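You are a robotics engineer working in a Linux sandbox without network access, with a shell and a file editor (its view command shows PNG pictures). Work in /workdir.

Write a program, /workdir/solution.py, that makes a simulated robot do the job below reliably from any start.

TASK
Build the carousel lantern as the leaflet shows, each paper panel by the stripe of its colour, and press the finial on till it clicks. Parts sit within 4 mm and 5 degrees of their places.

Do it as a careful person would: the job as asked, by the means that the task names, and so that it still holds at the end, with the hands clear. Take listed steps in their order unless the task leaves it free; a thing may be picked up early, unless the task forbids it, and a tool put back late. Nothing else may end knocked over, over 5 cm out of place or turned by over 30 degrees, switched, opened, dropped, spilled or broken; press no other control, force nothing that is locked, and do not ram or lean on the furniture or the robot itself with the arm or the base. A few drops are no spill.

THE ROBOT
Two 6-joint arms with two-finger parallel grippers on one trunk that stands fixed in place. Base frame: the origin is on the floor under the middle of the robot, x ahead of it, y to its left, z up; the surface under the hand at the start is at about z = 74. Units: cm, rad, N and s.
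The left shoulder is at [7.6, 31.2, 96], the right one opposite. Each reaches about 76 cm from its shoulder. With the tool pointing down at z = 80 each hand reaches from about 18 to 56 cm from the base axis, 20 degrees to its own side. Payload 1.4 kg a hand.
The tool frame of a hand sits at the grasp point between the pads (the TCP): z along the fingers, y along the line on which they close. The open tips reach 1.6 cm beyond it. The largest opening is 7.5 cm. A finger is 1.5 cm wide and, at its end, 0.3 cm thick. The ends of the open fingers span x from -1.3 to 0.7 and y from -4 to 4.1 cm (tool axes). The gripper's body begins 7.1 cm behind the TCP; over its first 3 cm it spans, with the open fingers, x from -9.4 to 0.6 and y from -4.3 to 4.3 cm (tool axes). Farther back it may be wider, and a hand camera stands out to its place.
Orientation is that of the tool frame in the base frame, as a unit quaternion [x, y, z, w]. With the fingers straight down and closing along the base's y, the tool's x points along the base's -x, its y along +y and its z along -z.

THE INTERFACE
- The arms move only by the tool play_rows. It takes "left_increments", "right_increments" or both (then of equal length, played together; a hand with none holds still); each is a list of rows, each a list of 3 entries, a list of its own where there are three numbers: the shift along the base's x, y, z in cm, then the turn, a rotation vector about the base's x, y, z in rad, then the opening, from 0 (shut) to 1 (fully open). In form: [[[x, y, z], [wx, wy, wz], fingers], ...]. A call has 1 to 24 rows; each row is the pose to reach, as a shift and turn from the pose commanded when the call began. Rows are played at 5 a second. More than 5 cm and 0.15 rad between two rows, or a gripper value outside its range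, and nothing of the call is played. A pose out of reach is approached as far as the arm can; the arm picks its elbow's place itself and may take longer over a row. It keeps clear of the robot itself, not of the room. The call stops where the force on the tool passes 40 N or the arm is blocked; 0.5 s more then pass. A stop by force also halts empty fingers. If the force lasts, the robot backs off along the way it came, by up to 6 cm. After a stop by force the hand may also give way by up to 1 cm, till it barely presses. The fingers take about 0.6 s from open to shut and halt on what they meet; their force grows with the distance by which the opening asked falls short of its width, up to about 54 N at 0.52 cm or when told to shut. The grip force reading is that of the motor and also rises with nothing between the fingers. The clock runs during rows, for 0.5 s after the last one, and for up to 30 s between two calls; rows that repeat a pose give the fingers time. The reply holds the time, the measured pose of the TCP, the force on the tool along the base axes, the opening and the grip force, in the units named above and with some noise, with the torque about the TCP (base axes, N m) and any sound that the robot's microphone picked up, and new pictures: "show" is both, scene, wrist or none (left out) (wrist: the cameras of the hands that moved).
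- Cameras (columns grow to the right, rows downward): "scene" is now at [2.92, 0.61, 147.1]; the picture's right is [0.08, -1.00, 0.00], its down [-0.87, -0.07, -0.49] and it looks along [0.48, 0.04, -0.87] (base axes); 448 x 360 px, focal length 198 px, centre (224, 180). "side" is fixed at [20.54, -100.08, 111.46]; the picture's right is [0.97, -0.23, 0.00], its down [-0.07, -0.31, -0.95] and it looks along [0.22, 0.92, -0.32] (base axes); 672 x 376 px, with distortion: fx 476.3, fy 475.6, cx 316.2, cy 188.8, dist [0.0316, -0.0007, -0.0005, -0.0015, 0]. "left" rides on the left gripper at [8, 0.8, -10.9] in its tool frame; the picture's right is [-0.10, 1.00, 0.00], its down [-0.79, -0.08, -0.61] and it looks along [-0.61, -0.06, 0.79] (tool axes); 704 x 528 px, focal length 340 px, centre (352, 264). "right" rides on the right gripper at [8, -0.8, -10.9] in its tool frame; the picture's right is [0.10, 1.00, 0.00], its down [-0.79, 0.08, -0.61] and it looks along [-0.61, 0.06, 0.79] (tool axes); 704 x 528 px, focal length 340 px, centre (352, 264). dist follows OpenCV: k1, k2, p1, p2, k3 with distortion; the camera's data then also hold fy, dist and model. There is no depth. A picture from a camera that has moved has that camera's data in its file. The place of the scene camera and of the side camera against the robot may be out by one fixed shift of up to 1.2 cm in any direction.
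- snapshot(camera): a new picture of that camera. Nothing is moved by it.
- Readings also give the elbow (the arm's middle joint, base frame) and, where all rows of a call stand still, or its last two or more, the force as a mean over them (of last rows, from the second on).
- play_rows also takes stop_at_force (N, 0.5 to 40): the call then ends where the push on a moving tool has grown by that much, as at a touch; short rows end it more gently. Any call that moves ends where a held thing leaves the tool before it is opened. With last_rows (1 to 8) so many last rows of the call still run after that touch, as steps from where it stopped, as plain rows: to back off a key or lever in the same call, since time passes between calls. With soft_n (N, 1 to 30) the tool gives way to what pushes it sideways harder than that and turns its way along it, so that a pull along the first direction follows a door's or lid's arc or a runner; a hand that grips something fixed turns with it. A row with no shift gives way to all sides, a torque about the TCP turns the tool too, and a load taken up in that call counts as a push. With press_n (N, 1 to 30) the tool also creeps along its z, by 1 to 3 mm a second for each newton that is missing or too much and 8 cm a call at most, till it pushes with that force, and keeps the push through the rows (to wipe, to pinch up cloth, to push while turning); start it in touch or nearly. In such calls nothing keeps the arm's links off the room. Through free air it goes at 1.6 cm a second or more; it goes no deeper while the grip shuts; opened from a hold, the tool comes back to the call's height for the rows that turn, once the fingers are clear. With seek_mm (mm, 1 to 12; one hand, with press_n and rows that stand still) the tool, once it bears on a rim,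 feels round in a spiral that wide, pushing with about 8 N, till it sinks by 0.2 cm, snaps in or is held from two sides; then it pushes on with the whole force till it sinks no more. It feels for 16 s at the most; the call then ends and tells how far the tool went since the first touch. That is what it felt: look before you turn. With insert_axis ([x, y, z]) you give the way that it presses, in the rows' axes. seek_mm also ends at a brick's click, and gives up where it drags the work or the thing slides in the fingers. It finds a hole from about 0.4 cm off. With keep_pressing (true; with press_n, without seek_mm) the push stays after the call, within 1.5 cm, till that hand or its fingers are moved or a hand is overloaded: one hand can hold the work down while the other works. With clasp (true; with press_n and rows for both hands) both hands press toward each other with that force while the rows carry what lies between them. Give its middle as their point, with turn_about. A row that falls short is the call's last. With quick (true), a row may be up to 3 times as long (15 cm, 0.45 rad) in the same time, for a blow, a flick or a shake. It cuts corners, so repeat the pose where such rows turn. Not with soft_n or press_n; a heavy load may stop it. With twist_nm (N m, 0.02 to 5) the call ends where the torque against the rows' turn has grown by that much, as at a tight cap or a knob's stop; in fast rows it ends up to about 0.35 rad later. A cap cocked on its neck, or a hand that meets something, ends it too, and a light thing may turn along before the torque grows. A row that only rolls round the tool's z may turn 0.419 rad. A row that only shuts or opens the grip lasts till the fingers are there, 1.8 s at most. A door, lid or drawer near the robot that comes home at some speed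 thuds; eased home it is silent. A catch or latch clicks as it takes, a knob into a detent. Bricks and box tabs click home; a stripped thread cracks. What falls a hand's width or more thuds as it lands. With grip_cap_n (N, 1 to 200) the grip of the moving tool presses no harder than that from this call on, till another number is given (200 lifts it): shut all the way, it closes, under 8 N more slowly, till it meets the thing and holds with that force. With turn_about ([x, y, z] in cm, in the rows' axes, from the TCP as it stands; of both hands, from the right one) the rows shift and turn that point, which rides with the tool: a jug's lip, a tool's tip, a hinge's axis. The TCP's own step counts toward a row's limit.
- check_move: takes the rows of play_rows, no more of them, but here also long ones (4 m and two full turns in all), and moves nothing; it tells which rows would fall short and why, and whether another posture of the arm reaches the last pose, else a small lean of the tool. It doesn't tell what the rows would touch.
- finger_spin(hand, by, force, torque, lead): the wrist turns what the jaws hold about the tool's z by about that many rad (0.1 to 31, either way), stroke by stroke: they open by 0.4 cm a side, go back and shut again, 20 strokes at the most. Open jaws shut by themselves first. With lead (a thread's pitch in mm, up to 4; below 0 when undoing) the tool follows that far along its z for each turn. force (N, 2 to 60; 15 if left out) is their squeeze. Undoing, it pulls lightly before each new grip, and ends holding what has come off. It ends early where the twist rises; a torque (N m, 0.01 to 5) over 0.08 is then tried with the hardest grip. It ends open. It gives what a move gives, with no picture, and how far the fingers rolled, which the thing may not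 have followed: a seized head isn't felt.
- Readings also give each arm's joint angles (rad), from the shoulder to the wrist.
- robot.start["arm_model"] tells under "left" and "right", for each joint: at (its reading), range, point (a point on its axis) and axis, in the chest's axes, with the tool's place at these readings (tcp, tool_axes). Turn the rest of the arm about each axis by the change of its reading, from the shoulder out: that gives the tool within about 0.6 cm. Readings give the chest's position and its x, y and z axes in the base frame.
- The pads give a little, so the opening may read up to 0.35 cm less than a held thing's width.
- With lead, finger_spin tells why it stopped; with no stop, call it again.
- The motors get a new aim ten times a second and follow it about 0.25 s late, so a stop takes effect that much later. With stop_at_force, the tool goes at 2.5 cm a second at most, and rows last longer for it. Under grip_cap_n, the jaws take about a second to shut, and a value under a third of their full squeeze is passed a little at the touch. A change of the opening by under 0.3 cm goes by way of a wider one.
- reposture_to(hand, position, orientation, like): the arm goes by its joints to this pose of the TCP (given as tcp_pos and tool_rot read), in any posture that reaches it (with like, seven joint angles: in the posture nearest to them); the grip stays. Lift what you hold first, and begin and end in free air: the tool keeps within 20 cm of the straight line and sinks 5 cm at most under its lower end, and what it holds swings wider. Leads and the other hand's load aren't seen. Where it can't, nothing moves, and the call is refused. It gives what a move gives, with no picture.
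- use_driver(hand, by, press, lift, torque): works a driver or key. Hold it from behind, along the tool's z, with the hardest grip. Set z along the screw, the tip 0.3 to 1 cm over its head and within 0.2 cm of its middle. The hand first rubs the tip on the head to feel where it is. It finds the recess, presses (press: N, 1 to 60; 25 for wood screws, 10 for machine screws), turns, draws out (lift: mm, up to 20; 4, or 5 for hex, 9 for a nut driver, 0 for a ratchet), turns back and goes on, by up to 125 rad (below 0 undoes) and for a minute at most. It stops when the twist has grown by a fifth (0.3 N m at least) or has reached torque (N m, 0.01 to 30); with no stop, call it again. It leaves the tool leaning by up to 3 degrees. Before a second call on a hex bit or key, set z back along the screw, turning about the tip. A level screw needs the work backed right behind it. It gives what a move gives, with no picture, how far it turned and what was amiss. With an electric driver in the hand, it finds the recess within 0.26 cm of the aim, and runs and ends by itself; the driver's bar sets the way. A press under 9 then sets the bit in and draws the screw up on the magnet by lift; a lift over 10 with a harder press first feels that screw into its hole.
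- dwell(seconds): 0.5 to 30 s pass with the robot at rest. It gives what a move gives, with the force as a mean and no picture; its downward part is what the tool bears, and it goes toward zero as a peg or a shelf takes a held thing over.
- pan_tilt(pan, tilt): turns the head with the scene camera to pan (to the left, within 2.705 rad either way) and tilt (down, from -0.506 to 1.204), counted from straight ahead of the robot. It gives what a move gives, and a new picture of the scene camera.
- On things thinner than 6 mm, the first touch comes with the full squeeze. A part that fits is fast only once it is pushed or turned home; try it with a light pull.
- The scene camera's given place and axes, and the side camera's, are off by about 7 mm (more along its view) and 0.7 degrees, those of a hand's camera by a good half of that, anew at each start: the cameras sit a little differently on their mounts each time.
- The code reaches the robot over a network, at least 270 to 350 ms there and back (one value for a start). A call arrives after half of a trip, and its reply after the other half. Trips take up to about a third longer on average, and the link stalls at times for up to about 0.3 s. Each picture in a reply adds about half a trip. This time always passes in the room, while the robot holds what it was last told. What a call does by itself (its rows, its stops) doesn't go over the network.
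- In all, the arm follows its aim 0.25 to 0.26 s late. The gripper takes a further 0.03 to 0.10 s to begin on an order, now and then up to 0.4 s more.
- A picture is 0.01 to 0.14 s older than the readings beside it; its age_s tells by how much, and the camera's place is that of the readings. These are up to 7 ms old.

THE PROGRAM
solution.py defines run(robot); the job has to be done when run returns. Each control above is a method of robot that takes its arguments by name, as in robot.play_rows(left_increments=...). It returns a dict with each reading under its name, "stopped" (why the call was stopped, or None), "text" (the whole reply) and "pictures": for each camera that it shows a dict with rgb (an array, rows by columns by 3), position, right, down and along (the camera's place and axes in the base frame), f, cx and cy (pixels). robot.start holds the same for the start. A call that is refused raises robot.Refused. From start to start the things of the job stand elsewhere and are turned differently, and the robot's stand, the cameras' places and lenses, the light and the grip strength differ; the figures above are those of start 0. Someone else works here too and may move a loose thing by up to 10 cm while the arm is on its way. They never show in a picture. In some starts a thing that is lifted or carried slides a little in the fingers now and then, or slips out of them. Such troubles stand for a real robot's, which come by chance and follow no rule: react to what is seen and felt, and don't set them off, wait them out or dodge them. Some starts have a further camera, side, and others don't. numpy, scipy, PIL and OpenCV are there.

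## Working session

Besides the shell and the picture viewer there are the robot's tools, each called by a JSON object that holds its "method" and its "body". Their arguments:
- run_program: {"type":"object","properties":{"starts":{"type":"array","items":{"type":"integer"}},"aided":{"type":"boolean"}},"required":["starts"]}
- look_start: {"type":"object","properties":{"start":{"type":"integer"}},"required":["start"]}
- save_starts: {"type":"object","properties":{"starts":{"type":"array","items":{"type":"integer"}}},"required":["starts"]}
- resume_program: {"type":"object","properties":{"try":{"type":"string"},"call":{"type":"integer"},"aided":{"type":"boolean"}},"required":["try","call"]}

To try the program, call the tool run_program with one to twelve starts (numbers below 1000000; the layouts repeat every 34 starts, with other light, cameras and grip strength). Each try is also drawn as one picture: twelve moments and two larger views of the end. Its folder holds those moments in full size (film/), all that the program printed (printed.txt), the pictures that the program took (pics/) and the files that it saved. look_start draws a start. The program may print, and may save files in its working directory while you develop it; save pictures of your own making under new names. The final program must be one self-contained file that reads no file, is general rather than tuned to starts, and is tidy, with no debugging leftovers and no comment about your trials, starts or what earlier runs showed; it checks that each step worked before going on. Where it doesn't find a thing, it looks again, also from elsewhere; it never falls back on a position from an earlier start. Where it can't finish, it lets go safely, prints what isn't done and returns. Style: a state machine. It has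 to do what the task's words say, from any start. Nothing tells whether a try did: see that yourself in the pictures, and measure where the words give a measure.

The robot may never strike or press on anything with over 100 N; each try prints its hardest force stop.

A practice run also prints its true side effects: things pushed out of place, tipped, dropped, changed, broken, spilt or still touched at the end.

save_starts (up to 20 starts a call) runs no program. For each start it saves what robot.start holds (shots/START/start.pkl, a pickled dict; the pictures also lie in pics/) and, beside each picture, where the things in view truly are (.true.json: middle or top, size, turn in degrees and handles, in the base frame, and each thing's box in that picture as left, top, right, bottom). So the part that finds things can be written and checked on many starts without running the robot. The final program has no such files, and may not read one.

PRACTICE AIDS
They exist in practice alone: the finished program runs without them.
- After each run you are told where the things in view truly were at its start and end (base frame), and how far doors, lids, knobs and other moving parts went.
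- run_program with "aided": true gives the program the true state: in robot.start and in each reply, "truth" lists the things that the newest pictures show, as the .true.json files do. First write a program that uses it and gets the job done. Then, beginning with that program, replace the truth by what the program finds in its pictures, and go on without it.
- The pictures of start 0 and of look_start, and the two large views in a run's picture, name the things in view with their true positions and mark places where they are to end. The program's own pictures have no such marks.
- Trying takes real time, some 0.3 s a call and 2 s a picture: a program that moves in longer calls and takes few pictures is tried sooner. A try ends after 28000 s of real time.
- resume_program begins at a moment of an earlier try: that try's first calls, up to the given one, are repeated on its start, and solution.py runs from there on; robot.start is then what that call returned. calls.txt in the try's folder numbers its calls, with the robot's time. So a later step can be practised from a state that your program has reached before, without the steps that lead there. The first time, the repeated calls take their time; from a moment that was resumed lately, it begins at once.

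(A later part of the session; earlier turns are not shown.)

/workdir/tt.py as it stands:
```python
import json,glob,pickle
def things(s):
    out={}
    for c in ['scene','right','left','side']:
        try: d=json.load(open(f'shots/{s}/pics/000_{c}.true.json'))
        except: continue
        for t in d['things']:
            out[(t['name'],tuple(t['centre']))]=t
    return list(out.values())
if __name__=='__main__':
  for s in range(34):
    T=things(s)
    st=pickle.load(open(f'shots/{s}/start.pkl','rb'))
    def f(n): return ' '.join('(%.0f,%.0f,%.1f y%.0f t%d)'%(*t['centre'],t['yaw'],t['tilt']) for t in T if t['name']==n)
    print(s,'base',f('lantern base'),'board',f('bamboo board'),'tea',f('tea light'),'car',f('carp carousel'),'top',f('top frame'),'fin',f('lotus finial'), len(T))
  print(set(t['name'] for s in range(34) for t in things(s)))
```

```bash
cd /workdir && cat src/parts.py
```

```text
# ---------------------------------------------------------------- the parts, and how they may be held

UNNOTICED = np.array([0.08, 0.08, 0.08, 0.008, 0.008, 0.008])      # how far anything may have shifted unseen
SLIDE = np.array([0.1, 0.03, 0.1, 0.006, 0.04, 0.006])             # how a part shifts between the pads (tool axes)
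HOVER = 1.8                                                        # the height over a rim at which a part arrives
SNUG = np.array([0.03, 0.03, 0.01, 0.003, 0.003, 0.02])            # the play of a tenon in its hole
WORKPLACE = np.array([44.0, 0.0, TABLE_Z])                         # the middle of what the hands reach
ON_EDGE = (0.4, 0.22)                                              # how a part on uneven ground is raised and tilted


@contextlib.contextmanager
def supposing(thing, T, is_placed=False):
    """For a while the thing counts as standing at this pose."""
    before = thing.parent, thing.local, thing.is_placed
    thing.parent, thing.local, thing.is_placed = None, T, is_placed
    try:
        yield
    finally:
        thing.parent, thing.local, thing.is_placed = before


def resting(height, count=1, span=2 * math.pi, lean=0.0):
    """A way to rest on a level surface: with the origin this high, leaning so far, and turned in equal steps."""
    yaws = (np.arange(count) - (count - 1) / 2) * span / count
    return [np.array([pose(height * UP, rot_z(yaw) @ rot_y(lean)) for yaw in yaws])]


class Thing(Body):
    """Something on the table. It is searched for in steps of `step`; its height and tilt vary by `wobble`."""

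    proof = GOOD_FIT            # how well its outline has to fit where it is first found
    headings, rolls = 1, 1      # the ways to lie that look alike
    is_small = False            # it is easily mistaken, so it has to be found from near by and from two sides

    def __init__(self, kit, name, shape, rests, step, wobble=(0.003, 1e-4)):
        super().__init__(kit.world, name, shape)
        self.kit, self.rests, self.step, self.wobble = kit, rests, step, wobble
        self.balls = shape_balls(shape)
        self.is_stowed = False      # it stands in a hole or a slot, and moves only with its parent
        self.is_missed = False      # it has to be looked for before it is used
        self.is_placed, self.last_seen = False, None
        self.hint = None            # the cost and the direction of a first view that a second one has to bear out
        self.slid = HERE            # how far the robot has slid it

    def all_balls(self, T):
        """Balls that fill the thing and its riders when it has this pose."""
        return np.vstack([moved_balls(T @ local, member.balls) for member, local in self.family()])

    def forget(self):
        """It is not where it was thought to be."""
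        self.last_seen = self.pose()[:3, 3]
        self.parent, self.local, self.hint, self.is_stowed, self.is_snug = None, None, None, False, False

    def middle(self, T=None):
        return apply(self.pose() if T is None else T, self.balls[:, :3].mean(0))

    def lookalikes(self, T):
        """The poses that colours alone do not tell from this one."""
        if tilt_of(T) < 1.0:
            return [T]
        middle = pose(self.middle(T))
        return [middle @ pose(turn=rot_z(2 * math.pi * k / self.headings)) @ inv(middle) @ T @ pose(turn=rot_z(n * QUARTER))
                for k in range(self.headings) for n in range(self.rolls)]

    def merit(self, sighting):
        """More than 0 where a sighting shows this thing."""
        return sighting.found - self.proof if sighting.found > self.proof and sighting.colour() > 0.25 else 0.0

    def on_the_level(self, shift, turn, wobble):
        """The covariance of a move over the surface that the thing stands on."""
        return self.spread((shift, shift, wobble[0], wobble[1], wobble[1], turn), pose(self.pose()[:3, 3]))

    def leeway(self):
        """Covariances of how it may have moved since it was last seen: as a rule, and at worst."""
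        return self.on_the_level(0.08, 0.008, (0.003, 1e-4)), self.on_the_level(1.2, 0.1, self.wobble)

    def is_sure(self):
        base = self.kit.base
        return (self.is_known() and base.is_known() and self.hint is None
                and np.trace(self.world.doubt(base, self)[:3, :3]) < 0.45 ** 2)


class Grip:
    """A tool pose in a part's frame that puts the pads, this far beyond the TCP, on a point."""

    def __init__(self, point, yaw, pitch, depth, cost=0.0, roll=0):
        R = down(yaw * DEGREE, pitch * DEGREE, roll * DEGREE)
        self.pose, self.cost = pose(np.array(point, float) - depth * R[:, 2], R), cost + abs(roll) / 6


class Part(Thing):
    """A piece of the lantern. Its `tips` go `entry` deep into its place; it is lifted by `lift` to come free."""

    sides, width, spare, force = 24, 1.0, 2.4, 54
    lift, entry, tips = 2.0, 1.0, [(0.0, 0.0, 0.0)]
    aim = (0.08, 0.08, 0.2, 0.03, 0.03, 0.3)      # how well it is lined up over its place
    glide = 0.3                                   # it may be let go this high, and slides home by itself
    ways_in = ("plain", "stir")
    fits_snugly, has_flanks = False, True

    def __init__(self, kit, name, shape, rests, step=0.8, wobble=(0.03, 0.005)):
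        super().__init__(kit, name, shape, rests, step, wobble)
        self.turns = [pose(turn=rot_z(2 * math.pi * k / self.sides)) for k in range(self.sides)]
        self.mouth = pose(np.mean(self.tips, 0))
        self.home, self.bad_holds = None, []
        body = Solids([(shape, HERE)])
        hand = kit.rig.arms[0].hand_balls(self.width + self.spare)
        self.grips = [g for g in self.ways_to_hold() if body.gap(moved_balls(g.pose, hand)) > 0.25]

    def ways_to_hold(self):
        raise NotImplementedError

    def places(self):
        """The poses in which the part may end."""
        raise NotImplementedError

    def next_places(self):
        return self.places()

    def bearers(self):
        """The things to be measured when the part goes to its place."""
        return [self.kit.base]

    def rise(self):
        """How far it has to be lifted to come free."""
        return max(self.lift, self.entry + 1.0) if self.parent is self.kit.base else self.lift

    def heights(self, slack):
        """How high over its place it is let go and is brought in; with slack (up to 1) the two are nearer together."""
        return slack * self.glide, self.entry + HOVER * (1.0 - slack / 2)

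    def squared(self, hold):
        """What becomes of a hold when the pads have centred the part and turned it square to themselves."""
        across = hold[:3, 1] * [1.0, 1.0, 0.0]
        across = unit(across if self.sides > 4 else across * (np.abs(across) == np.abs(across).max()))
        R, pads = rot(np.cross(hold[:3, 1], across)) @ hold[:3, :3], apply(hold, UP)
        return pose(pads - (pads @ across) * across - R[:, 2], R)

    def come_square(self, arm):
        """Takes in that the part lies flat between the pads of the hand that holds it."""
        hold = self.squared(inv(self.local))
        pads = pose(apply(hold, UP), np.array([np.cross(hold[:3, 1], UP), hold[:3, 1], UP]).T)
        A = adjoint(inv(pads))
        firmness = np.square([0.0, 1 / 0.06, 0.0, self.has_flanks / 0.012, 0.0, (self.sides <= 4) / 0.012])
        self.world.measure(arm, self, inv(hold), (A.T * firmness) @ A, np.zeros(6))

    def regain(self, picture):
        """Searches a picture for the held part, over all the ways in which it may have slid between the pads."""
        local, pads, sightings = self.local, pose(UP), []
        steps = (0.0, -0.6, 0.6, -1.2, 1.2)
        for x, z, turn in itertools.product(steps, steps, (0.0, -0.2, 0.2)):
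            self.local = pads @ pose((x, 0.0, z), rot_y(turn)) @ inv(pads) @ local
            sightings.append(Sighting(picture, self, self.spread(2.2 * SLIDE, self.parent.tool)))
        self.local = local
        best = max(sightings, key=lambda sighting: sighting.is_telling and sighting.matched * sighting.found)
        log('    regain', self.name, best.found, best.is_telling and best.matched, sightings[0].found, sightings.index(best))  #D
        if not best.is_telling or best.found < (0.75 if picture.camera is self.parent.camera else 0.55):
            return False
        self.world.loosen(self, 8 * SLIDE, self.parent.tool)
        best.take_in(False)
        return True

    def vagueness(self):
        """How unsure it is where the tips are over the base: the largest level deviation, and its bearing."""
        doubt = self.world.doubt(self.kit.base, self)
        levers = [self.pose()[:2, :3] @ np.hstack([np.eye(3), -hat(np.array(tip))]) for tip in self.tips]
        sizes, ways = np.linalg.eigh(np.mean([lever @ doubt @ lever.T for lever in levers], 0))
        return math.sqrt(sizes[1]), math.atan2(ways[1, 1], ways[0, 1])

    def nearest_place(self, goal):
        """The end pose, as now known, that is most like this one."""
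        place = min(self.places(), key=lambda T: distance(T, goal))
        if self.sides > 4:
            return place @ pose(turn=rot_z(yaw_of(inv(place) @ goal)))
        return min((place @ turn for turn in self.turns), key=lambda T: angle(T, goal))

    def is_like(self, T):
        """Whether it has about this pose."""
        return (np.linalg.norm(self.middle(T) - self.middle()) < 2.0
                and min(angle(T @ turn, self.pose()) for turn in self.turns) < 0.45)

    def over(self, goal):
        """How far the tips are from where they belong: the most that one is off to the side, and too high."""
        miss = apply(inv(goal) @ self.pose(), self.tips) - self.tips
        return float(np.hypot(miss[:, 0], miss[:, 1]).max()), float(miss[:, 2].max())

    def is_in(self, goal):
        aside, height = self.over(goal)
        return aside < 0.35 and height < self.entry - 0.27

    def is_right(self):
        """Whether it sits in its place, with a margin to what is asked."""
        goal = self.nearest_place(self.pose())
        return (max(distance(goal, self.pose()), np.linalg.norm(self.middle(goal) - self.middle())) < 0.33
                and angle(goal, self.pose()) < 4.5 * DEGREE)

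    def leeway(self):
        unnoticed = self.spread(UNNOTICED)
        if isinstance(self.parent, Arm):
            slide = self.spread(SLIDE, self.parent.tool)
            return slide + 0.1 * unnoticed, 30 * slide
        if self.is_stowed:
            return (0.1 * unnoticed, 0 * unnoticed) if self.is_snug else (unnoticed, 9 * unnoticed)
        return unnoticed, self.on_the_level(1.0, 0.1, ON_EDGE)


class Light(Part):
    sides, width, spare, force, entry = 36, 3.6, 2.0, 30, WELL_DEPTH
    proof, is_small = 0.76, True
    aim = (0.08, 0.08, 0.2, 0.04, 0.04, 0.3)

    def ways_to_hold(self):
        return [Grip((0, 0, 1.25 + 0.004 * abs(pitch)), 0, pitch, 1.2, abs(pitch - 20) / 20, roll)
                for pitch in (-30, -15, 0, 15, 28, 38, 46) for roll in (0, -9, 9, -17, 17)]

    def places(self):
        wells = [self.kit.base.pose() @ pose((0, y, -WELL_DEPTH)) for y in (-WELL, WELL)]
        taken = [light.pose() for light in self.kit.lights if light.is_placed and light is not self]
        return [well for well in wells if all(distance(well, T) > 2.5 for T in taken)]


class Spindle(Part):
    width, lift, entry, tips = 1.6, TENON + 1.0, TENON, [(0.0, 0.0, -TENON)]
    ways_in, fits_snugly = ("stir",), True
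    headings, is_small = 2, True

    def ways_to_hold(self):
        return [Grip((0, 0, 1.9), 0, pitch, 0.6, abs(pitch - 28) / 20) for pitch in (-30, -15, 15, 28, 38, 46, 78)]

    def places(self):
        return [self.kit.base.pose()]


class Carousel(Part):
    width, lift, entry, tips = 1.4, 4.5, 1.5, [(0.0, 0.0, -1.5)]

    def ways_to_hold(self):
        return [Grip((0, 0, 1.3), 0, pitch, 0.9, abs(pitch - 15) / 20) for pitch in (0, 15, 28, 38, 46)]

    def places(self):
        return [pose(apply(self.kit.spindle.pose(), SPINDLE_HEIGHT * UP), self.kit.base.pose()[:3, :3])]

    def bearers(self):
        return [self.kit.base, self.kit.spindle]


class Post(Part):
    sides, width, spare, lift, entry, tips = 1, 1.8, 2.0, TENON + 1.0, TENON, [(0.0, 0.0, -TENON)]
    aim = (0.08, 0.08, 0.2, 0.03, 0.03, 0.025)
    ways_in, fits_snugly, glide = ("stir", "stir", "lean"), True, 0.5
    headings, rolls, is_small = 2, 4, True

    def ways_to_hold(self):
        return [Grip((0, 0, z), yaw, pitch, 0.3, z / 5 + abs(pitch - 28) / 25) for yaw in (0, 90, 180, 270)
                for z in (4, 6.5, 9, 11.5) for pitch in (-70, -55, -40, -20, 0, 15, 28, 40, 52, 65, 78)]

    def places(self):
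        sockets = [self.kit.base.pose() @ pose(turn=rot_z(k * QUARTER)) @ pose((-SOCKET, SOCKET, 0)) for k in range(4)]
        taken = [post.pose() for post in self.kit.posts if post.is_placed and post is not self]
        return [socket for socket in sockets if all(distance(socket, T) > 2.5 for T in taken)]

    def next_places(self):
        """The socket that is hardest to get at from the rack's side, while few posts are in the way."""
        side = math.copysign(0.5, self.kit.rack.pose()[1, 3])
        return [max(self.places(), key=lambda T: T[0, 3] - side * T[1, 3])]


class Panel(Part):
    sides, width, spare, lift, entry = 2, 0.35, 2.4, 3.6, POST_HEIGHT
    tips = [(0.0, -PANEL_HALF, 0.0), (0.0, PANEL_HALF, 0.0)]
    aim = (0.06, 0.08, 0.2, 0.015, 0.03, 0.008)
    ways_in, glide = ("plain", "rock", "plain", "stir"), 1.0

    def __init__(self, kit, colour):
        super().__init__(kit, colour + " panel", panel_shape(colour), resting(0.17, 24, lean=QUARTER), 1.2)
        self.colour = colour

    def ways_to_hold(self):
        by_top = [Grip((0, y, PANEL_HEIGHT - 0.7), 90, pitch, 0.8, abs(y) / 4 + abs(pitch - 15) / 40)
                  for y in (-4.5, -2.2, 0, 2.2, 4.5) for pitch in (-45, -30, -15, 0, 15, 30, 45, 55, 65, 75)]
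        by_side = [Grip((0, 0.7 - PANEL_HALF, z), 90, pitch, 0.8, 2.0) for z in (4, 7, 10) for pitch in (40, 60, 85, 115)]
        return by_top + by_side

    def places(self):
        return [self.kit.base.pose() @ pose(turn=rot_z(STRIPES.index(self.colour) * QUARTER)) @ pose((SOCKET, 0, 0))]


class Frame(Part):
    sides, width, spare, lift, entry = 4, 1.8, 2.4, 2.5, 1.3
    tips = [(x, y, 0.0) for x in (-SOCKET, SOCKET) for y in (-SOCKET, SOCKET)]
    aim = (0.1, 0.1, 0.2, 0.015, 0.015, 0.01)

    def ways_to_hold(self):
        return [Grip((x, 0, 0.62 + 0.003 * pitch), 0, pitch, 1.25, abs(pitch - 10) / 20)
                for x in (-3.1, 2.4) for pitch in (0, 12, 24, 36)]

    def places(self):
        return [self.kit.base.pose() @ pose((0, 0, POST_HEIGHT))]


class Finial(Part):
    width, spare, entry, glide, has_flanks = 2.8, 2.0, 1.0, 0.0, False
    headings, is_small = 12, True

    def merit(self, sighting):
        return sighting.found and 0.5 * (sighting.found + sighting.outline.stands_out() - 1.05)

    def ways_to_hold(self):
        return [Grip((0, 0, 2.05), 0, pitch, 0.8, abs(pitch - 10) / 20) for pitch in range(-105, 121, 15)]

    def places(self):
        return [self.kit.frame.pose() @ pose((0, 0, FRAME_THICKNESS))]

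    def bearers(self):
        return [self.kit.base, self.kit.frame]


class Bar(Part):
    """The rack's bar, which holds the posts and serves as a handle."""

    sides, width, spare, lift = 2, 3.2, 2.0, 0.0

    def ways_to_hold(self):
        return [Grip((x, 0, 1.35), 0, pitch, 0.9, abs(pitch - 20) / 20)
                for x in (-9.5, -5.8, 0, 5.8, 9.5) for pitch in (0, 15, 28, 40)]


class Kit:
    """All things on the table, and the search for them in a picture."""

    def __init__(self, rig):
        self.rig, self.world = rig, rig.world
        self.trunk = Body(self.world, "trunk", trunk_shape())
        self.world.put(self.trunk, HERE, np.zeros(6))
        self.table = Thing(self, "table", table_shape(), resting(0.0, 5, 0.25), 2.0)
        self.table.proof = FAIR_FIT
        self.leaflet = Thing(self, "leaflet", leaflet_shape(), resting(0.0, 9, 0.9, 0.49), 2.0, (0.3, 0.02))
        self.base = Thing(self, "base", base_shape(), resting(BASE_TOP - TABLE_Z, 36), 1.5)
        self.rack = Thing(self, "rack", rack_shape(), resting(BOARD_TOP - TABLE_Z, 36), 1.5)
        self.tray = Thing(self, "tray", tray_shape(), resting(BOARD_TOP - TABLE_Z, 9, 1.2), 1.5)
        self.lights = [Light(self, "tea light %d" % k, light_shape(), resting(0.0)) for k in (1, 2)]
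        self.spindle = Spindle(self, "spindle", spindle_shape(), resting(0.8, 24, lean=QUARTER))
        self.carousel = Carousel(self, "carousel", carousel_shape(), resting(5.8) + resting(3.6), 1.0, (0.7, 0.06))
        self.posts = [Post(self, "post %d" % k, post_shape(), resting(0.9, 36, lean=QUARTER)) for k in (1, 2, 3, 4)]
        self.panels = [Panel(self, colour) for colour in RACK_ORDER]
        self.frame = Frame(self, "top frame", frame_shape(), resting(0.9, 12, QUARTER), 1.0, (0.4, 0.05))
        self.finial = Finial(self, "finial", finial_shape(), resting(0.0) + resting(1.4, 8, lean=QUARTER))
        self.steps = [self.lights, [self.spindle], [self.carousel], self.posts, self.panels, [self.frame], [self.finial]]
        self.steps = [list(s) for s in self.steps]  #D
        self.parts = [part for step in self.steps for part in step]

        self.stow(Bar(self, "rack's bar", bar_shape(), []), self.rack, pose((0, BAR_Y, 0)), 0.1 * SNUG)
        self.stow(self.spindle, self.rack, pose((*SPINDLE_AT, TENON + 0.05)), 1.3 * SNUG)
        for post, x in zip(self.posts, RACK_SLOTS):
            self.stow(post, self.rack, pose((x, BAR_Y, TENON + 0.05)), 1.3 * SNUG)
        self.stow_panels()

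    def stow(self, part, parent, local, sigma, is_snug=True):
        self.world.put(part, local, sigma, parent)
        part.is_stowed, part.is_snug = True, is_snug

    def stow_panels(self):
        for panel, x in zip(self.panels, RACK_SLOTS):
            self.stow(panel, self.rack, pose((x, PANEL_Y, 0)), (0.08, 0.12, 0.02, 0.002, 0.03, 0.01), False)

    def sort_panels(self, picture):
        """Tells by their colours which panel stands in which slot of the rack."""
        slots = np.array([inv(picture.camera.pose()) @ panel.pose() for panel in self.panels])
        scores = {panel: picture.colour_score(panel.shape.spots[panel.shape.spots[:, 2] > 10], slots, 1.0)
                  for panel in self.panels}
        self.panels[:] = max(itertools.permutations(self.panels),
                             key=lambda order: sum(scores[panel][k] for k, panel in enumerate(order)))
        log('  order', [p.colour for p in self.panels], np.array([scores[p] for p in self.panels]))  #D
        self.stow_panels()

    def fix(self, part):
        """The part is in its place for good."""
        if part.fits_snugly:
            self.stow(part, self.base, inv(self.base.pose()) @ part.nearest_place(part.pose()), SNUG)
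        part.is_placed = part.is_stowed = True

    def to_do(self):
        return [part for part in self.parts if not part.is_placed]

    def next_parts(self):
        """What is left of the first step that is not done."""
        steps = [[part for part in step if not part.is_placed] for step in self.steps]
        return next((step for step in steps if step), [])

    def loose(self):
        """What stands about by itself, the big things first."""
        parts = [part for part in self.parts if not part.is_stowed and not isinstance(part.parent, Arm)]
        return [self.base, self.rack, self.tray] + parts

    def loose_near(self, point):
        return [thing for thing in self.loose() if thing.is_known()
                and balls_gap(moved_balls(thing.pose(), thing.balls), np.array([[*point[:2], TABLE_Z, 0.0]])) < 13.0]

    def usual_place(self, thing):
        """Where a thing that has not been seen yet is looked for first."""
        board = self.rack if thing in self.lights else self.tray
        is_near_board = isinstance(thing, Part) and board.is_known()
        return (3 * board.pose()[:3, 3] + WORKPLACE) / 4 if is_near_board else WORKPLACE

    def on_the_table(self, points):
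        if not self.table.is_known():
            return np.ones(len(points), bool)
        return (np.abs(apply(inv(self.table.pose()), points)[:, :2]) < TABLE_HALF).all(1)

    def grid(self, step, centre=None):
        """Points of the table within the robot's view, or near a point."""
        low, high = ((17, -75), (85, 62)) if centre is None else (centre[:2] - 13, centre[:2] + 13)
        points = np.mgrid[low[0]:high[0]:step, low[1]:high[1]:step, TABLE_Z:TABLE_Z + 1].reshape(3, -1).T
        return points[self.on_the_table(points)]

    def carriers(self, thing, points):
        """For points of the table: the height of the surface that this thing would find there, and whose it is."""
        heights, owners = np.full(len(points), TABLE_Z), np.full(len(points), None)
        boards = [(self.tray, BOARD_HALF), (self.rack, BOARD_HALF)]
        for carrier, half in boards + [(self.base, BASE_HALF)] * (thing.last_seen is not None):
            if isinstance(thing, Part) and carrier.is_known():
                on = (np.abs(apply(inv(carrier.pose()), points)[:, :2]) < half).all(1)
                heights[on], owners[on] = carrier.pose()[2, 3], carrier
        return heights, owners

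    def resting_poses(self, thing, rest, points):
        """The poses in which a thing rests in this way at these points of the table."""
        points = np.column_stack([points[:, :2], self.carriers(thing, points)[0]])
        poses = np.tile(rest, (len(points), 1, 1))
        poses[:, :3, 3] += np.repeat(points, len(rest), 0)
        return poses

    def beside(self, thing):
        """The solids of all else that stands on the table."""
        return Solids([(b.shape, b.pose()) for b in self.world.things()
                       if not b.rides_on(thing) and b not in (self.table, self.trunk)])

    def free_spots(self, thing, step):
        """Points a little over the table and what lies on it, where there is room for a thing."""
        points, others = self.grid(step), self.beside(thing)
        points[:, 2] = self.carriers(thing, points)[0] + 1.7
        return points[[others.gap(np.array([[*point, 0.0]])) > 1.0 for point in points]]

    def guesses(self, picture, thing, centre=None):
        """The likeliest poses of a thing by the colours in a picture, where no other thing stands; the best first."""
        others, points, found = self.beside(thing), self.grid(thing.step, centre), []

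        def is_possible(T):
            balls = moved_balls(T, thing.balls)
            return not isinstance(thing, Part) or (others.gap(balls) > -0.9 and picture.frames(balls[:, :3]).all())

        for rest in thing.rests:
            some = picture.likeliest(thing, self.resting_poses(thing, rest, points), thing.step, is_possible)
            log('    guess', thing.name, [(round(s, 2), *T[:2, 3].round().tolist()) for s, T in some])  #D
            found += [(score, T) for score, T in some if score > 0.7 * some[0][0]]
        return [T for _, T in sorted(found, key=lambda guess: -guess[0])]

    def best_sighting(self, picture, thing, centre):
        """The best of all guesses by its outline: cost, pose, sighting and what the thing stands on."""
        options = []
        guesses = [T for T in self.guesses(picture, thing, centre) if picture.overlooks(T[:3, 3]) or not thing.is_small]
        for T in itertools.chain(*map(thing.lookalikes, guesses)):
            heights, owners = self.carriers(thing, around(thing.middle(T), 1.7))
            wobble = np.maximum(thing.wobble, ON_EDGE) if np.ptp(heights) > 0.1 else thing.wobble
            with supposing(thing, T):
                sighting = Sighting(picture, thing, thing.on_the_level(thing.step, 0.12, wobble))
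                merit = thing.merit(sighting)
            if merit > 0.0:
                log('      try', T[:3, 3], np.degrees(tilt_of(T)), sighting.found, merit)  #D
                options.append((0.06 * tilt_of(T) - merit, T, sighting, owners[-1]))
        return cheapest(options)

    def discover(self, picture, thing, centre=None):
        """Searches a picture for a thing and measures it; the world stays as it is if the thing is not found."""
        cost, *found = self.best_sighting(picture, thing, centre)
        if not found:
            return False
        (T, sighting, owner), hint = found, thing.hint
        before, ray = hint and thing.pose(), unit(T[:3, 3] - picture.camera.pose()[:3, 3])
        if hint and cost > hint[0] and distance(before, T) > 6.0:
            return False
        self.world.put(thing, T, np.zeros(6))
        sighting.take_in(True)
        if owner in (self.rack, self.base):
            self.world.attach(thing, owner)
        if not (hint and thing.is_like(before)):
            thing.hint = (cost, ray) if thing.is_small else None
        elif ray @ hint[1] < 0.94:
            thing.hint = None
        log('    FOUND', thing.name, sighting.found, cost, thing.hint is None, show(thing.pose()))  #D
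        return True

    def spot(self, picture, thing):
        """Measures a thing where it is thought to be or, if it is loose and not there, nearby."""
        if not thing.is_known():
            return self.discover(picture, thing)
        if thing.hint and self.discover(picture, thing):
            return True
        found = picture.locate(thing)
        if found is False and isinstance(thing.parent, Arm):
            return thing.regain(picture)
        if found is False and thing in self.loose() and not thing.hint:
            return self.discover(picture, thing, thing.pose()[:3, 3])
        return found
```

```bash
cd /workdir && cat ed.py mk.sh && cat t10.py && cat t41.py && cat dry.py | head -120
```

```text
def sub(f,a,b,n=1):
    f='/workdir/src/'+f+'.py';s=open(f).read();assert a in s,(f,a);open(f,'w').write(s.replace(a,b,n))
def cut(f,a,b,new):
    f='/workdir/src/'+f+'.py';s=open(f).read();i=s.index(a);j=s.index(b,i+1) if b else len(s);open(f,'w').write(s[:i]+new+s[j:])
#!/bin/sh
# ./mk.sh d  -> debug build;  ./mk.sh -> final build
cd /workdir; F="src/geom.py src/kin.py src/shapes.py src/world.py src/vision.py src/arm.py src/plan.py src/parts.py src/choice.py src/skills.py src/job.py"
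if [ "$1" = d ]; then shift; cat $F src/debug.py $(for m in "$@"; do echo src/$m.py; done) > solution.py; else cat src/head.py $F | grep -v '#D$' > solution.py; fi
python -m py_compile solution.py; wc -l solution.py
import tt
exec(open('off.py').read())
if sys.argv[1]=='v': del sys.argv[1]
else: log=lambda *a:None
for s in map(int,sys.argv[1:]):
    t0=time.time();rig=Rig(Stub(pickle.load(open(f'shots/{s}/start.pkl','rb'))));kit=kit_from_truth(rig,tt.things(s));w=rig.world;out=[];b0=kit.base.pose()[:2,3].round();r0=kit.rack.pose()[:2,3].round()
    def slide(c,h,e):
        t1=time.time();G=best_slide(c,h,e)
        if G is not None:
            hd=best_handle(c,G);out.append('<%s %s by %s %s%.0f %.0fs>'%(c.name,(G[:2,3]-c.pose()[:2,3]).round(1),hd[2].name,hd[1].hand[0],hd[0],time.time()-t1));c.local=G
        else: out.append('<%.0f %.0fs>'%(h(),time.time()-t1))
        return G is not None
    while kit.next_parts():
        t1=time.time()
        for again in (0,1):
            for p in sorted(kit.next_parts(),key=lambda p:p.pose()[0,3]):
                pl=p.next_places();P=Placing(p,pl);b=P.best_pick()
                if b[0]<math.inf: break
            if b[0]<math.inf or again or not slide(kit.rack,lambda:Placing(p,pl).best_pick()[0],8.0): break
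        out.append(p.name[:2]+':'+('%s%.0f%s'%(b[1].hand[0],b[0],'' if P.direct(b[1],p.squared(b[2]))[0]<9 else 'H') if b[0]<math.inf else 'NO')+('(%.0fs)'%(time.time()-t1) if time.time()-t1>3 else ''));p.parent=None;p.local=pl[0];w.attach(p,kit.base);kit.fix(p)
        if p is kit.spindle: slide(kit.base,lambda:hardest_placing(kit),5.0)
    print(s,b0,r0,' '.join(out),'%.0fs'%(time.time()-t0),flush=True)
import tt
exec(open('off.py').read())
def setup(s,upto):
    rig=Rig(Stub(pickle.load(open(f'shots/{s}/start.pkl','rb'))));kit=kit_from_truth(rig,tt.things(s))
    for p in kit.parts:
        if p.name==upto: return rig,kit,p
        T=p.next_places()[0];p.parent=None;p.local=T;rig.world.attach(p,kit.base);kit.fix(p)
for s,n in ((6,'tea light 2'),(23,'finial'),(18,'finial')):
    rig,kit,p=setup(s,n);print(s,show(p.pose()),len(p.grips))
    P=picks(p);print(len(P),[(round(c,1),a.hand,(p.pose()@h)[:3,2].round(2).tolist()) for c,a,h,g in P[:8]])
    best=[]
    for arm in rig.arms:
        room=Room(arm,p.width+p.spare,ignore=[p],partner=NOBODY)
        for g,t in itertools.product(p.grips,p.turns):
            T=p.pose()@t@g.pose;qs=[arm.joints_for(X) for X in (T,backed_off(T),shifted(T,p.rise()*UP))];m=min(map(arm.margin,qs))
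            if m>0.011: best.append((min(room.gap(q) for q in qs),m,arm.hand,T[:3,2].round(2),T[:3,1].round(2)))
    for b in sorted(best,key=lambda b:-b[0])[:6]: print('   ',b)
    PL=Placing(p,p.next_places());print([(round(PL.cost(a,g),1)) for a in rig.arms for g in p.grips][:40])
# dry run of the whole job with an ideal fake robot (no pictures: all is where the truth says)
import pickle,sys,os,json,time,numpy as np
sys.path.insert(0,'/workdir');os.chdir('/workdir');import tt
s=int(sys.argv[1]);st=pickle.load(open(f'shots/{s}/start.pkl','rb'));TH=tt.things(s)
os.makedirs('/tmp/dry',exist_ok=True);os.chdir('/tmp/dry')
for m in "geom kin shapes world vision arm plan parts choice skills job debug truth".split(): exec(compile(open(f'/workdir/src/{m}.py').read(),f'/workdir/src/{m}.py','exec'))
_LOG=open(f'log{s}.txt','w');FRICTION*=0;DROOP*=0;PULSE*=0;PULSE_GAIN[:]=1
W=[1];J=[None]
class R:
    start=st;Refused=ValueError
    def __init__(r): r.T={h:pose(st[h+'_tcp_pos'],Rotation.from_quat(st[h+'_tool_rot']).as_matrix()) for h in HANDS};r.o=dict(left=7.5,right=7.5);r.t=0;r.n=0;r.pics=0
    def rep(r):
        job=J[0];_T[0]=r.t
        d=dict(st,text='heard: snap' if job.part is job.kit.finial and job.holder() and job.kit.finial.over(job.kit.finial.places()[0])[1]<.2 and job.kit.finial.over(job.kit.finial.places()[0])[0]<1 else '',stopped=None,t=r.t)
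        for h,T in r.T.items():
            q=inverse(h,T);S=SIDE[h]
            d.update({h+'_contact_force':[0,0,0],h+'_tcp_pos':T[:3,3],h+'_tool_rot':Rotation.from_matrix(T[:3,:3]).as_quat(),h+'_joint angles':[-S*q[0],q[1],0,q[2],q[3],S*q[4]+np.pi/2,S*q[5]],h+'_opening':r.o[h]})
        return d
    def play_rows(r,**k):
        for h in r.T:
            rows=k.get(h+'_increments')
            if rows:
                C=r.T[h];P=C;assert len(rows)<=24
                for a,b,c in rows:
                    T=pose(C[:3,3]+a,rot(b)@C[:3,:3]);assert distance(P,T)<=5 and angle(P,T)<=.15,(distance(P,T),angle(P,T));P=T
                r.T[h]=T;r.o[h]=c*7.5 if c>0 else (r.o[h] if getattr(r,h,1)==0 else W[0]-.05);setattr(r,h,c);r.t+=.2*len(rows)+.85;r.n+=1
        return r.rep()
    def pan_tilt(r,**k): return r.rep()
    def reposture_to(r,**k): return r.rep()
    def snapshot(r,camera):
        p=dict(st['pictures'][camera])
        if camera!='scene':
            C=r.T[camera]@camera_mount(camera);p.update(position=C[:3,3],right=C[:3,0],down=C[:3,1],along=C[:3,2])
        r.t+=.5;r.pics+=1;return dict(pictures={camera:p},text='')
_g=Hands.grip
def grip(s,arm,part,hold): W[0]=part.width;return _g(s,arm,part,hold)
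Hands.grip=grip
Picture.locate=lambda *a,**k:True
Kit.spot=lambda s,p,t:t.is_known()
Kit.discover=lambda *a:False
Kit.sort_panels=lambda *a:None
Thing.is_sure=lambda s:s.is_known()
_K=Kit;rob=R();job=Job.__new__(Job);J[0]=job
def mk(rig):
    global Kit;Kit=_K;return kit_from_truth(rig,TH)
Kit=mk;job.__init__(rob);t0=time.time();job.run()
L=open(f'log{s}.txt').read()
print(s,'sim %.0f calls %d pics %d cpu %.0f'%(rob.t,rob.n,rob.pics,time.time()-t0),'passes',L.count('== PASS'),'drags',L.count('dragged'),'nowatch',L.count('NO WATCH'),[l[13:110] for l in L.split('\n') if 'TROUBLE' in l][:8],flush=True)
```

```bash
cd /workdir && cat src/choice.py && cat st.py && python tt.py
```

```text
# ---------------------------------------------------------------- choosing hands and grips

NOBODY = np.zeros((0, 4))
PASSING = 7.0      # the cost of passing a part from hand to hand
MEETING = np.array([36.0, 0.0, 102.0])
SLIPS = [pose(UP + sign * np.array(shift), rot_y(sign * turn)) @ pose(-UP)      # how a hold may turn out
         for shift, turn in (((0.5, 0, 0), 0.0), ((0, 0, 0.4), 0.0), ((0, 0, 0), 0.08)) for sign in (-1, 1)]


def effort(room, *tools, lenient=False):
    """A cost for having the tool at all these poses; infinite where it cannot be."""
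    joints = [room.arm.joints_for(T) for T in tools]
    cost = max(strain(room.arm, q, 0.025 if lenient else 0.055) for q in joints)
    for q in joints if cost < math.inf else ():
        gap = room.gap(q)
        if gap < (-0.15 if lenient else 0.05):
            return math.inf
        cost += 1.5 * max(0.0, 0.8 - gap)
    return cost


def picks(part):
    """The ways in which the part can be taken, the best first: cost, arm, hold and grip.

    A hold is the tool's pose in the part's frame.
    """
    found = []
    for arm in part.kit.rig.arms:
        room = Room(arm, part.width + part.spare, ignore=[part], partner=NOBODY)
        for grip, turn in itertools.product(part.grips, part.turns):
            tool = part.pose() @ turn @ grip.pose
            if arm.margin(arm.joints_for(tool)) > 0.0:
                cost = effort(room, tool, backed_off(tool), shifted(tool, part.rise() * UP))
                cost += sum(4.0 for bad in part.bad_holds if distance(bad, tool) < 2.0 and angle(bad, tool) < 0.35)
                if cost < math.inf:
                    found.append((cost + grip.cost, arm, turn @ grip.pose, grip))
    return sorted(found, key=lambda option: option[0])


class Placing:
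    """The ways in which the hands can get a part to one of some places."""

    def __init__(self, part, places):
        self.part, self.places, self.rig = part, places, part.kit.rig
        self.rooms = {arm: Room(arm, part.width + part.spare / 2, ignore=[part], partner=NOBODY) for arm in self.rig.arms}
        self.hands = {arm: arm.hand_balls(part.width + part.spare) for arm in self.rig.arms}
        self.by_grip = {}
        self.holder = part.parent if isinstance(part.parent, Arm) else None

    def price(self, arm, tool, slack):
        low, high = (shifted(tool, height * UP) for height in self.part.heights(slack))
        return effort(self.rooms[arm], low, backed_off(low, 2.5), high, lenient=slack > 0.0)

    def direct(self, arm, hold, slack=0.0):
        """The least cost of placing the part with this hold, and the part's pose then."""
        goals = [place @ turn for place in self.places for turn in self.part.turns]
        return cheapest([(self.price(arm, goal @ hold, slack), goal) for goal in goals])

    def cost(self, arm, grip):
        """The same for a grip that is yet to be taken; it is dearer if a small slip would spoil it."""
        if (arm, grip) not in self.by_grip:
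            hold = self.part.squared(grip.pose)
            cost, goal = self.direct(arm, hold)
            spoilt = [self.price(arm, goal @ hold @ slip, 1.0) == math.inf for slip in SLIPS if cost < math.inf]
            self.by_grip[arm, grip] = cost + 2.5 * sum(spoilt)
        return self.by_grip[arm, grip]

    def least_cost(self, enough=2.5):
        """The cost of placing the part in the best grip for that, or in one that is good enough."""
        least = math.inf
        for grip, arm in itertools.product(sorted(self.part.grips, key=lambda grip: grip.cost), self.rig.arms):
            if least > enough:
                least = min(least, self.cost(arm, grip))
        return least

    def passing(self, starts, limit=math.inf):
        """The best way on from one of these (cost, arm, hold) by the other hand.

        Gives the cost, that arm and hold, the other hand's hold and the part's pose when it is passed.
        """
        part, best, tried = self.part, (limit,), 0
        if min((start[0] for start in starts), default=math.inf) + PASSING >= limit:
            return (math.inf,)
        pairs = [(cost + PASSING + grip.cost + self.cost(self.rig.other(arm), grip), arm, hold, turn @ grip.pose)
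                 for cost, arm, hold in starts for grip in part.grips for turn in part.turns[::1 + part.sides // 12]]
        for cost, arm, hold, new_hold in sorted(pairs, key=lambda pair: pair[0])[:4000]:
            if cost + 1.0 >= best[0] or tried > 40:
                break
            if self.has_room(arm, hold, new_hold):
                price, *meeting = self.meeting(arm, hold, new_hold)
                best, tried = cheapest([best, (cost + price, arm, hold, new_hold, *meeting)]), tried + 1
        return best if len(best) > 1 else (math.inf,)

    def passing_twice(self, starts):
        """The same, where the part has to come back to the first hand in a new hold."""
        new_holds = [turn @ grip.pose for grip in self.part.grips for turn in self.part.turns[::1 + self.part.sides // 6]]
        for cost, arm, hold in starts[:8] if self.least_cost() < math.inf else ():
            middles = [(cost + PASSING, self.rig.other(arm), new) for new in new_holds if self.has_room(arm, hold, new)]
            for _ in range(3 + 12 // len(starts)):
                best = self.passing(middles)
                if best[0] == math.inf:
                    break
                price, *meeting = self.meeting(arm, hold, best[2])
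                if price < math.inf:
                    return best[0] + price, arm, hold, best[2], *meeting
                middles = [middle for middle in middles if middle[2] is not best[2]]
        return (math.inf,)

    def has_room(self, giver, hold, new_hold):
        """Whether both hands can have hold of the part at once, and each can back off; a planned hold needs more room."""
        need = 1.15 if giver is self.holder else 1.5
        return all(balls_gap(moved_balls(backed_off(hold, one), self.hands[giver]),
                             moved_balls(backed_off(new_hold, two), self.hands[self.rig.other(giver)])) > need
                   for one, two in ((0.0, 0.0), (0.0, BACK_OFF), (BACK_OFF, 0.0)))

    def meeting(self, giver, hold, new_hold):
        """The best pose of the part for the other hand to take it in: cost and pose."""
        taker, part = self.rig.other(giver), self.part
        easy = [down(-0.9 * SIDE[arm.hand], 0.8) @ T[:3, :3].T for arm, T in ((giver, hold), (taker, new_hold))]
        mean = Rotation.from_matrix(easy).mean().as_matrix()
        options = []
        for scatter in RANDOM.normal(size=(300, 6)).clip(-2, 2) * [4.0, 4.0, 3.0, 0.5, 0.5, 0.5]:
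            T = pose(MEETING + scatter[:3], rot(scatter[3:]) @ mean) @ pose(-(hold[:3, 3] + new_hold[:3, 3]) / 2)
            cost = strain(giver, giver.joints_for(T @ hold)) + 0.6 * tilt_of(T)
            if cost < math.inf:
                options.append((cost + strain(taker, taker.joints_for(T @ new_hold)), T))
        for cost, T in sorted(options, key=lambda option: option[0])[:25]:
            for arm, mine, theirs in ((giver, hold, new_hold), (taker, new_hold, hold)):
                if cost < math.inf:
                    waiting = self.rig.other(arm)
                    partner = waiting.balls(waiting.joints_for(T @ theirs), waiting.hand_balls(part.width))
                    room = Room(arm, part.width + part.spare, ignore=[part], partner=partner)
                    cost += effort(room, T @ mine, backed_off(T @ mine))
            if cost < math.inf and self.rooms[giver].solids.gap(moved_balls(T, part.balls)) > 2.0:
                return cost, T
        return (math.inf,)

    def best_way(self, starts, direct):
        best = cheapest([direct, self.passing(starts, direct[0])])
        return best if best[0] < math.inf else self.passing_twice(starts)

    def best_pick(self):
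        """The best way to begin: cost, arm and hold."""
        starts = picks(self.part)
        direct = cheapest([(cost + self.cost(arm, grip), arm, hold) for cost, arm, hold, grip in starts])
        return self.best_way([start[:3] for start in starts[:60]], direct)[:3]


# ---------------------------------------------------------------- choosing how to slide the rack or the base

SLIDES = sorted(((x, y, 0.0) for x in np.arange(-12.0, 3.0, 2.0) for y in np.arange(-10.0, 11.0, 2.5) if x or y),
                key=np.linalg.norm)


def can_slide(carrier, goal):
    """Whether the carrier gets to this pose over the table without running into anything."""
    kit = carrier.kit
    others, table = kit.beside(carrier), Solids([(b.shape, b.pose()) for b in (kit.table, kit.trunk) if b.is_known()])
    least = min(others.gap(carrier.all_balls(carrier.pose())) - 0.05, 1.0)
    for share in np.linspace(0.0, 1.0, int(distance(carrier.pose(), goal)) + 2)[1:]:
        balls = carrier.all_balls(between(carrier.pose(), goal, share))
        if others.gap(balls) < least or table.gap(balls + [0, 0, 1.5, 0]) < 1.0:
            return False
    return bool(kit.on_the_table(balls[:, :3]).mean() > 0.9)


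def best_handle(carrier, goal):
    """The best way to drag the carrier to this pose by something that sits in it: cost, arm, handle and hold."""
    options = []
    for handle in (member for member, _ in carrier.family() if member.is_snug and member.parent is carrier):
        for cost, arm, hold, _ in picks(handle)[:40]:
            for share in (0.5, 1.0, 1.15):
                with supposing(carrier, between(carrier.pose(), goal, share)):
                    room, tool = Room(arm, handle.width + handle.spare, ignore=[handle], partner=NOBODY), handle.pose() @ hold
                    cost += effort(room, tool, backed_off(tool)) / 3
            options.append((cost + 0.5 * (tool[2, 3] - TABLE_Z), arm, handle, hold))
    return cheapest(options)


def best_slide(carrier, hardship, enough):
    """Where to slide the carrier so that the hardship (a cost) is least; None if it is best left where it is."""
    options = [(hardship(), None)]
    for shift in SLIDES if options[0][0] > enough else ():
        price, goal = 1.0 + 0.5 * np.linalg.norm(shift), shifted(carrier.pose(), shift)
        if price + enough / 2 > cheapest(options)[0]:
            break
        if can_slide(carrier, goal):
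            with supposing(carrier, goal):
                cost = price + hardship()
            log('  slide', carrier.name, np.array(shift), cost)  #D
            if cost < cheapest(options)[0] and best_handle(carrier, goal)[0] < math.inf:
                options.append((cost, goal))
    return cheapest(options)[1]


def hardest_placing(kit):
    """The cost of the hardest of all placings that are yet to come."""
    worst = 0.0
    with contextlib.ExitStack() as built:
        for part in kit.to_do():
            place = part.next_places()[0]
            if worst < math.inf:
                worst = max(worst, Placing(part, [place]).least_cost())
            built.enter_context(supposing(part, place, True))
    return worst
import sys,re,glob,collections
B=sys.argv[1]
for f in sorted(glob.glob(f'runs/{B}_start*/log.txt'),key=lambda f:int(re.search(r'start(\d+)',f)[1])):
    L=open(f).read().split('\n');out=[];cur='';t0=0
    for l in L:
        w=l.split()
        if len(w)<3: continue
        if '>> FIT' in l: cur+=w[3][0]
        if '== PASS' in l: cur+='H'
        if 'TROUBLE' in l: cur+='c' if 'Changed' in l else '!'
        if '== MAKE_WAY' in l: cur+='W'
        if '== SET_DOWN' in l: cur+='D'
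        if '== FIND' in l: cur+='?'
        if 'NO WATCH' in l: cur+='n'
        if '>> CHECK' in l or 'SKIP' in l:
            nm=w[3] if 'CHECK' in l else 'SKIP';out.append(nm[:4]+':'+cur);cur=''
    print(re.search(r'start(\d+)',f)[1],' '.join(out),cur,L[-2].split()[0])
0 base (43,-11,75.4 y-94 t0) board (42,20,75.6 y-90 t0) tea (55,20,75.3 y-96 t17) (24,23,74.9 y148 t0) car (41,-30,77.6 y-97 t0) top (49,-48,76.6 y105 t0) fin (28,-21,76.0 y179 t0) 16
1 base (45,-6,75.4 y-109 t0) board (46,24,75.6 y-90 t0) tea (44,15,75.7 y-159 t0) (29,-10,74.9 y-17 t0) car (51,-28,79.9 y-85 t0) top (47,-49,76.6 y116 t0) fin (41,-31,76.8 y-107 t0) 16
2 base (42,-3,75.4 y87 t0) board (39,-34,77.3 y-87 t0) tea (32,16,75.7 y-178 t0) (25,42,74.9 y26 t0) car (43,-24,79.9 y-87 t0) top (43,-44,76.6 y24 t0) fin (31,-20,76.8 y-103 t0) 16
3 base (32,-2,75.4 y-97 t0) board (42,30,75.6 y-90 t0) tea (26,21,74.9 y74 t0) (54,8,74.9 y-52 t0) car (46,-24,79.9 y-94 t0) top (49,-40,76.6 y82 t0) fin (29,-28,76.8 y-28 t0) 16
4 base (46,-0,75.4 y84 t0) board (46,-35,77.3 y-84 t0) tea (43,18,75.7 y139 t0) (30,24,74.9 y36 t0) car (49,-24,79.9 y-84 t0) top (45,-49,76.3 y-154 t5) fin (34,-28,76.8 y170 t0) 16
5 base (49,-3,75.4 y-97 t0) board (46,30,75.6 y-90 t0) tea (30,48,74.9 y85 t0) (31,20,74.9 y162 t0) car (53,-24,79.9 y-93 t0) top (55,-47,76.5 y-32 t5) fin (31,-22,76.0 y147 t0) 16
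6 base (42,-4,75.4 y90 t0) board (46,24,75.6 y-90 t0) tea (32,22,74.9 y-57 t0) (72,18,74.9 y37 t0) car (54,-23,77.2 y-157 t7) top (47,-50,76.6 y-23 t5) fin (35,-26,76.8 y-35 t0) 16
7 base (46,-18,75.4 y-93 t0) board (46,14,75.6 y-90 t0) tea (29,17,74.9 y35 t0) (36,36,74.9 y-140 t0) car (43,-38,77.6 y7 t0) top (49,-59,76.6 y-31 t0) fin (30,-37,76.0 y-77 t0) 16
8 base (52,-10,75.4 y-88 t0) board (52,20,75.6 y-90 t0) tea (44,43,74.9 y114 t0) (34,-3,74.9 y118 t0) car (50,-34,77.6 y-29 t0) top (53,-55,76.6 y27 t5) fin (38,-18,76.0 y-40 t0) 16
9 base (36,-8,75.4 y164 t0) board (42,24,75.6 y-90 t0) tea (25,34,74.9 y56 t0) (29,28,75.7 y-178 t0) car (46,-29,79.9 y-94 t0) top (34,-50,76.6 y-123 t5) fin (31,-23,76.8 y-32 t0) 16
10 base (48,-10,75.4 y-88 t0) board (46,20,75.6 y-90 t0) tea (30,-15,74.9 y60 t0) (38,41,74.9 y47 t0) car (48,-33,79.9 y-91 t0) top (44,-54,76.6 y149 t0) fin (33,-22,76.0 y-114 t0) 16
11 base (43,-10,75.4 y-99 t0) board (40,-42,77.3 y-95 t0) tea (28,16,75.4 y176 t21) (57,20,74.9 y-56 t0) car (52,-34,77.6 y-95 t5) top (36,-53,76.6 y49 t5) fin (31,-34,76.8 y-18 t0) 16
12 base (40,-2,75.4 y93 t0) board (46,30,75.6 y-90 t0) tea (30,20,74.9 y89 t0) (31,31,74.9 y-29 t0) car (52,-23,79.9 y-86 t0) top (52,-42,76.6 y42 t0) fin (37,-27,76.8 y-175 t0) 16
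13 base (45,-3,75.4 y-103 t0) board (52,30,75.6 y-90 t0) tea (47,19,75.7 y81 t0) (66,4,74.9 y177 t0) car (56,-24,79.9 y-88 t0) top (51,-48,76.4 y29 t5) fin (47,-27,76.8 y-159 t0) 16
14 base (50,-2,75.4 y97 t0) board (47,30,75.6 y-94 t0) tea (61,36,75.6 y166 t27) (34,6,74.9 y-109 t0) car (49,-22,79.9 y-88 t0) top (52,-47,76.4 y28 t5) fin (35,-20,76.8 y-130 t0) 16
15 base (50,-6,75.4 y-89 t0) board (47,-39,77.3 y-91 t0) tea (32,-10,74.9 y-6 t0) (31,13,74.9 y-48 t0) car (56,-27,77.8 y-102 t6) top (46,-48,76.6 y174 t0) fin (39,-20,76.0 y-96 t0) 16
16 base (34,3,75.4 y88 t0) board (42,-28,77.3 y-90 t0) tea (26,18,74.9 y-171 t0) (25,30,74.9 y151 t0) car (51,-9,77.2 y-2 t6) top (37,-36,76.6 y98 t0) fin (33,-21,76.8 y-32 t0) 16
17 base (40,-12,75.4 y-166 t0) board (46,-42,77.3 y-89 t0) tea (56,-15,74.9 y-69 t0) (30,13,74.9 y-37 t0) car (50,-32,79.9 y-89 t0) top (38,-49,76.6 y-24 t0) fin (36,-31,76.8 y-111 t0) 16
18 base (49,-8,75.4 y-99 t0) board (45,-39,77.3 y-90 t0) tea (30,8,74.9 y-93 t0) (33,-15,74.9 y-178 t0) car (44,-28,77.6 y-28 t0) top (45,-50,76.6 y1 t0) fin (28,-26,75.4 y90 t90) 16
19 base (41,-14,75.4 y177 t0) board (46,20,75.6 y-78 t0) tea (33,17,75.4 y-146 t18) (64,15,74.9 y138 t0) car (50,-35,79.9 y-95 t0) top (49,-58,76.4 y7 t5) fin (35,-35,76.8 y-153 t0) 16
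20 base (44,-14,75.4 y-94 t0) board (42,-44,77.3 y-90 t0) tea (25,-18,74.9 y158 t0) (25,26,74.9 y104 t0) car (46,-33,79.9 y-90 t0) top (39,-54,76.6 y47 t0) fin (25,-30,76.0 y112 t0) 16
21 base (33,-2,75.4 y-70 t0) board (36,30,75.6 y-90 t0) tea (20,31,74.9 y-17 t0) (60,42,74.9 y102 t0) car (43,-23,79.9 y-90 t0) top (37,-49,76.2 y-157 t5) fin (21,-20,76.0 y112 t0) 16
22 base (49,-5,75.4 y-85 t0) board (44,-36,77.3 y-86 t0) tea (30,19,74.9 y161 t0) (74,38,74.9 y-114 t0) car (53,-24,77.8 y-14 t2) top (51,-50,76.3 y-97 t5) fin (44,-22,76.8 y-79 t0) 16
23 base (42,-0,75.4 y-81 t0) board (42,30,75.6 y-90 t0) tea (24,-12,74.9 y-176 t0) (26,21,74.9 y-111 t0) car (44,-23,79.9 y-85 t0) top (41,-46,76.5 y-118 t5) fin (30,-13,75.4 y-9 t90) 16
24 base (53,-17,75.4 y-106 t0) board (52,14,75.6 y-90 t0) tea (70,20,74.9 y-95 t0) (46,37,74.9 y123 t0) car (47,-42,77.6 y-168 t0) top (46,-62,76.5 y-144 t5) fin (38,-39,76.8 y-111 t0) 16
25 base (44,-8,75.4 y-84 t0) board (42,24,75.6 y-90 t0) tea (22,26,74.9 y-25 t0) (24,12,74.9 y-39 t0) car (44,-28,79.9 y-94 t0) top (37,-50,76.5 y52 t5) fin (34,-24,76.8 y-50 t0) 16
26 base (48,-4,75.4 y-92 t0) board (50,-34,77.3 y-90 t0) tea (36,13,74.9 y-127 t0) (71,28,74.9 y-5 t0) car (54,-23,79.9 y-90 t0) top (53,-47,76.5 y-40 t5) fin (43,-30,76.8 y-21 t0) 16
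27 base (33,-10,75.4 y-178 t0) board (42,20,75.6 y-90 t0) tea (32,40,74.9 y127 t0) (60,16,74.9 y176 t0) car (41,-32,77.8 y147 t3) top (49,-55,76.6 y174 t5) fin (26,-25,76.0 y-1 t0) 16
28 base (45,-12,75.4 y92 t0) board (46,20,75.6 y-93 t0) tea (33,27,75.6 y6 t27) (30,-20,74.9 y-39 t0) car (47,-32,79.9 y-80 t0) top (39,-52,76.6 y-163 t0) fin (32,-31,76.8 y-108 t0) 16
29 base (47,-16,75.4 y-96 t0) board (46,14,75.6 y-90 t0) tea (62,15,74.9 y-132 t0) (39,2,75.7 y-150 t0) car (51,-38,79.9 y-86 t0) top (50,-58,76.6 y2 t0) fin (31,-23,76.0 y-7 t0) 16
30 base (55,-3,75.4 y-100 t0) board (48,-34,77.3 y-96 t0) tea (36,-3,74.9 y-36 t0) (36,18,74.9 y-57 t0) car (53,-24,79.9 y-96 t0) top (44,-40,76.6 y77 t0) fin (44,-19,76.8 y-55 t0) 16
31 base (49,-7,75.4 y88 t0) board (47,-38,77.3 y-91 t0) tea (33,-2,74.9 y6 t0) (30,30,74.9 y-171 t0) car (52,-28,79.9 y-91 t0) top (53,-51,76.5 y-92 t5) fin (31,-18,76.0 y-120 t0) 16
32 base (42,-10,75.4 y-88 t0) board (42,20,75.6 y-90 t0) tea (37,9,75.7 y-102 t0) (25,28,74.9 y55 t0) car (43,-31,77.6 y136 t0) top (39,-51,76.6 y145 t0) fin (26,-21,76.0 y80 t0) 16
33 base (44,-6,75.4 y-81 t0) board (46,24,75.6 y-90 t0) tea (66,24,74.9 y-58 t0) (28,16,74.9 y146 t0) car (46,-26,77.8 y-40 t2) top (42,-45,76.6 y81 t0) fin (30,-31,76.0 y-146 t0) 16
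{'blue paper panel', 'green paper panel', 'red paper panel', 'lantern base', 'tea light', 'top frame', 'lotus finial', 'carp carousel', 'yellow paper panel', 'bamboo board', 'bamboo spindle', 'grooved post'}
```

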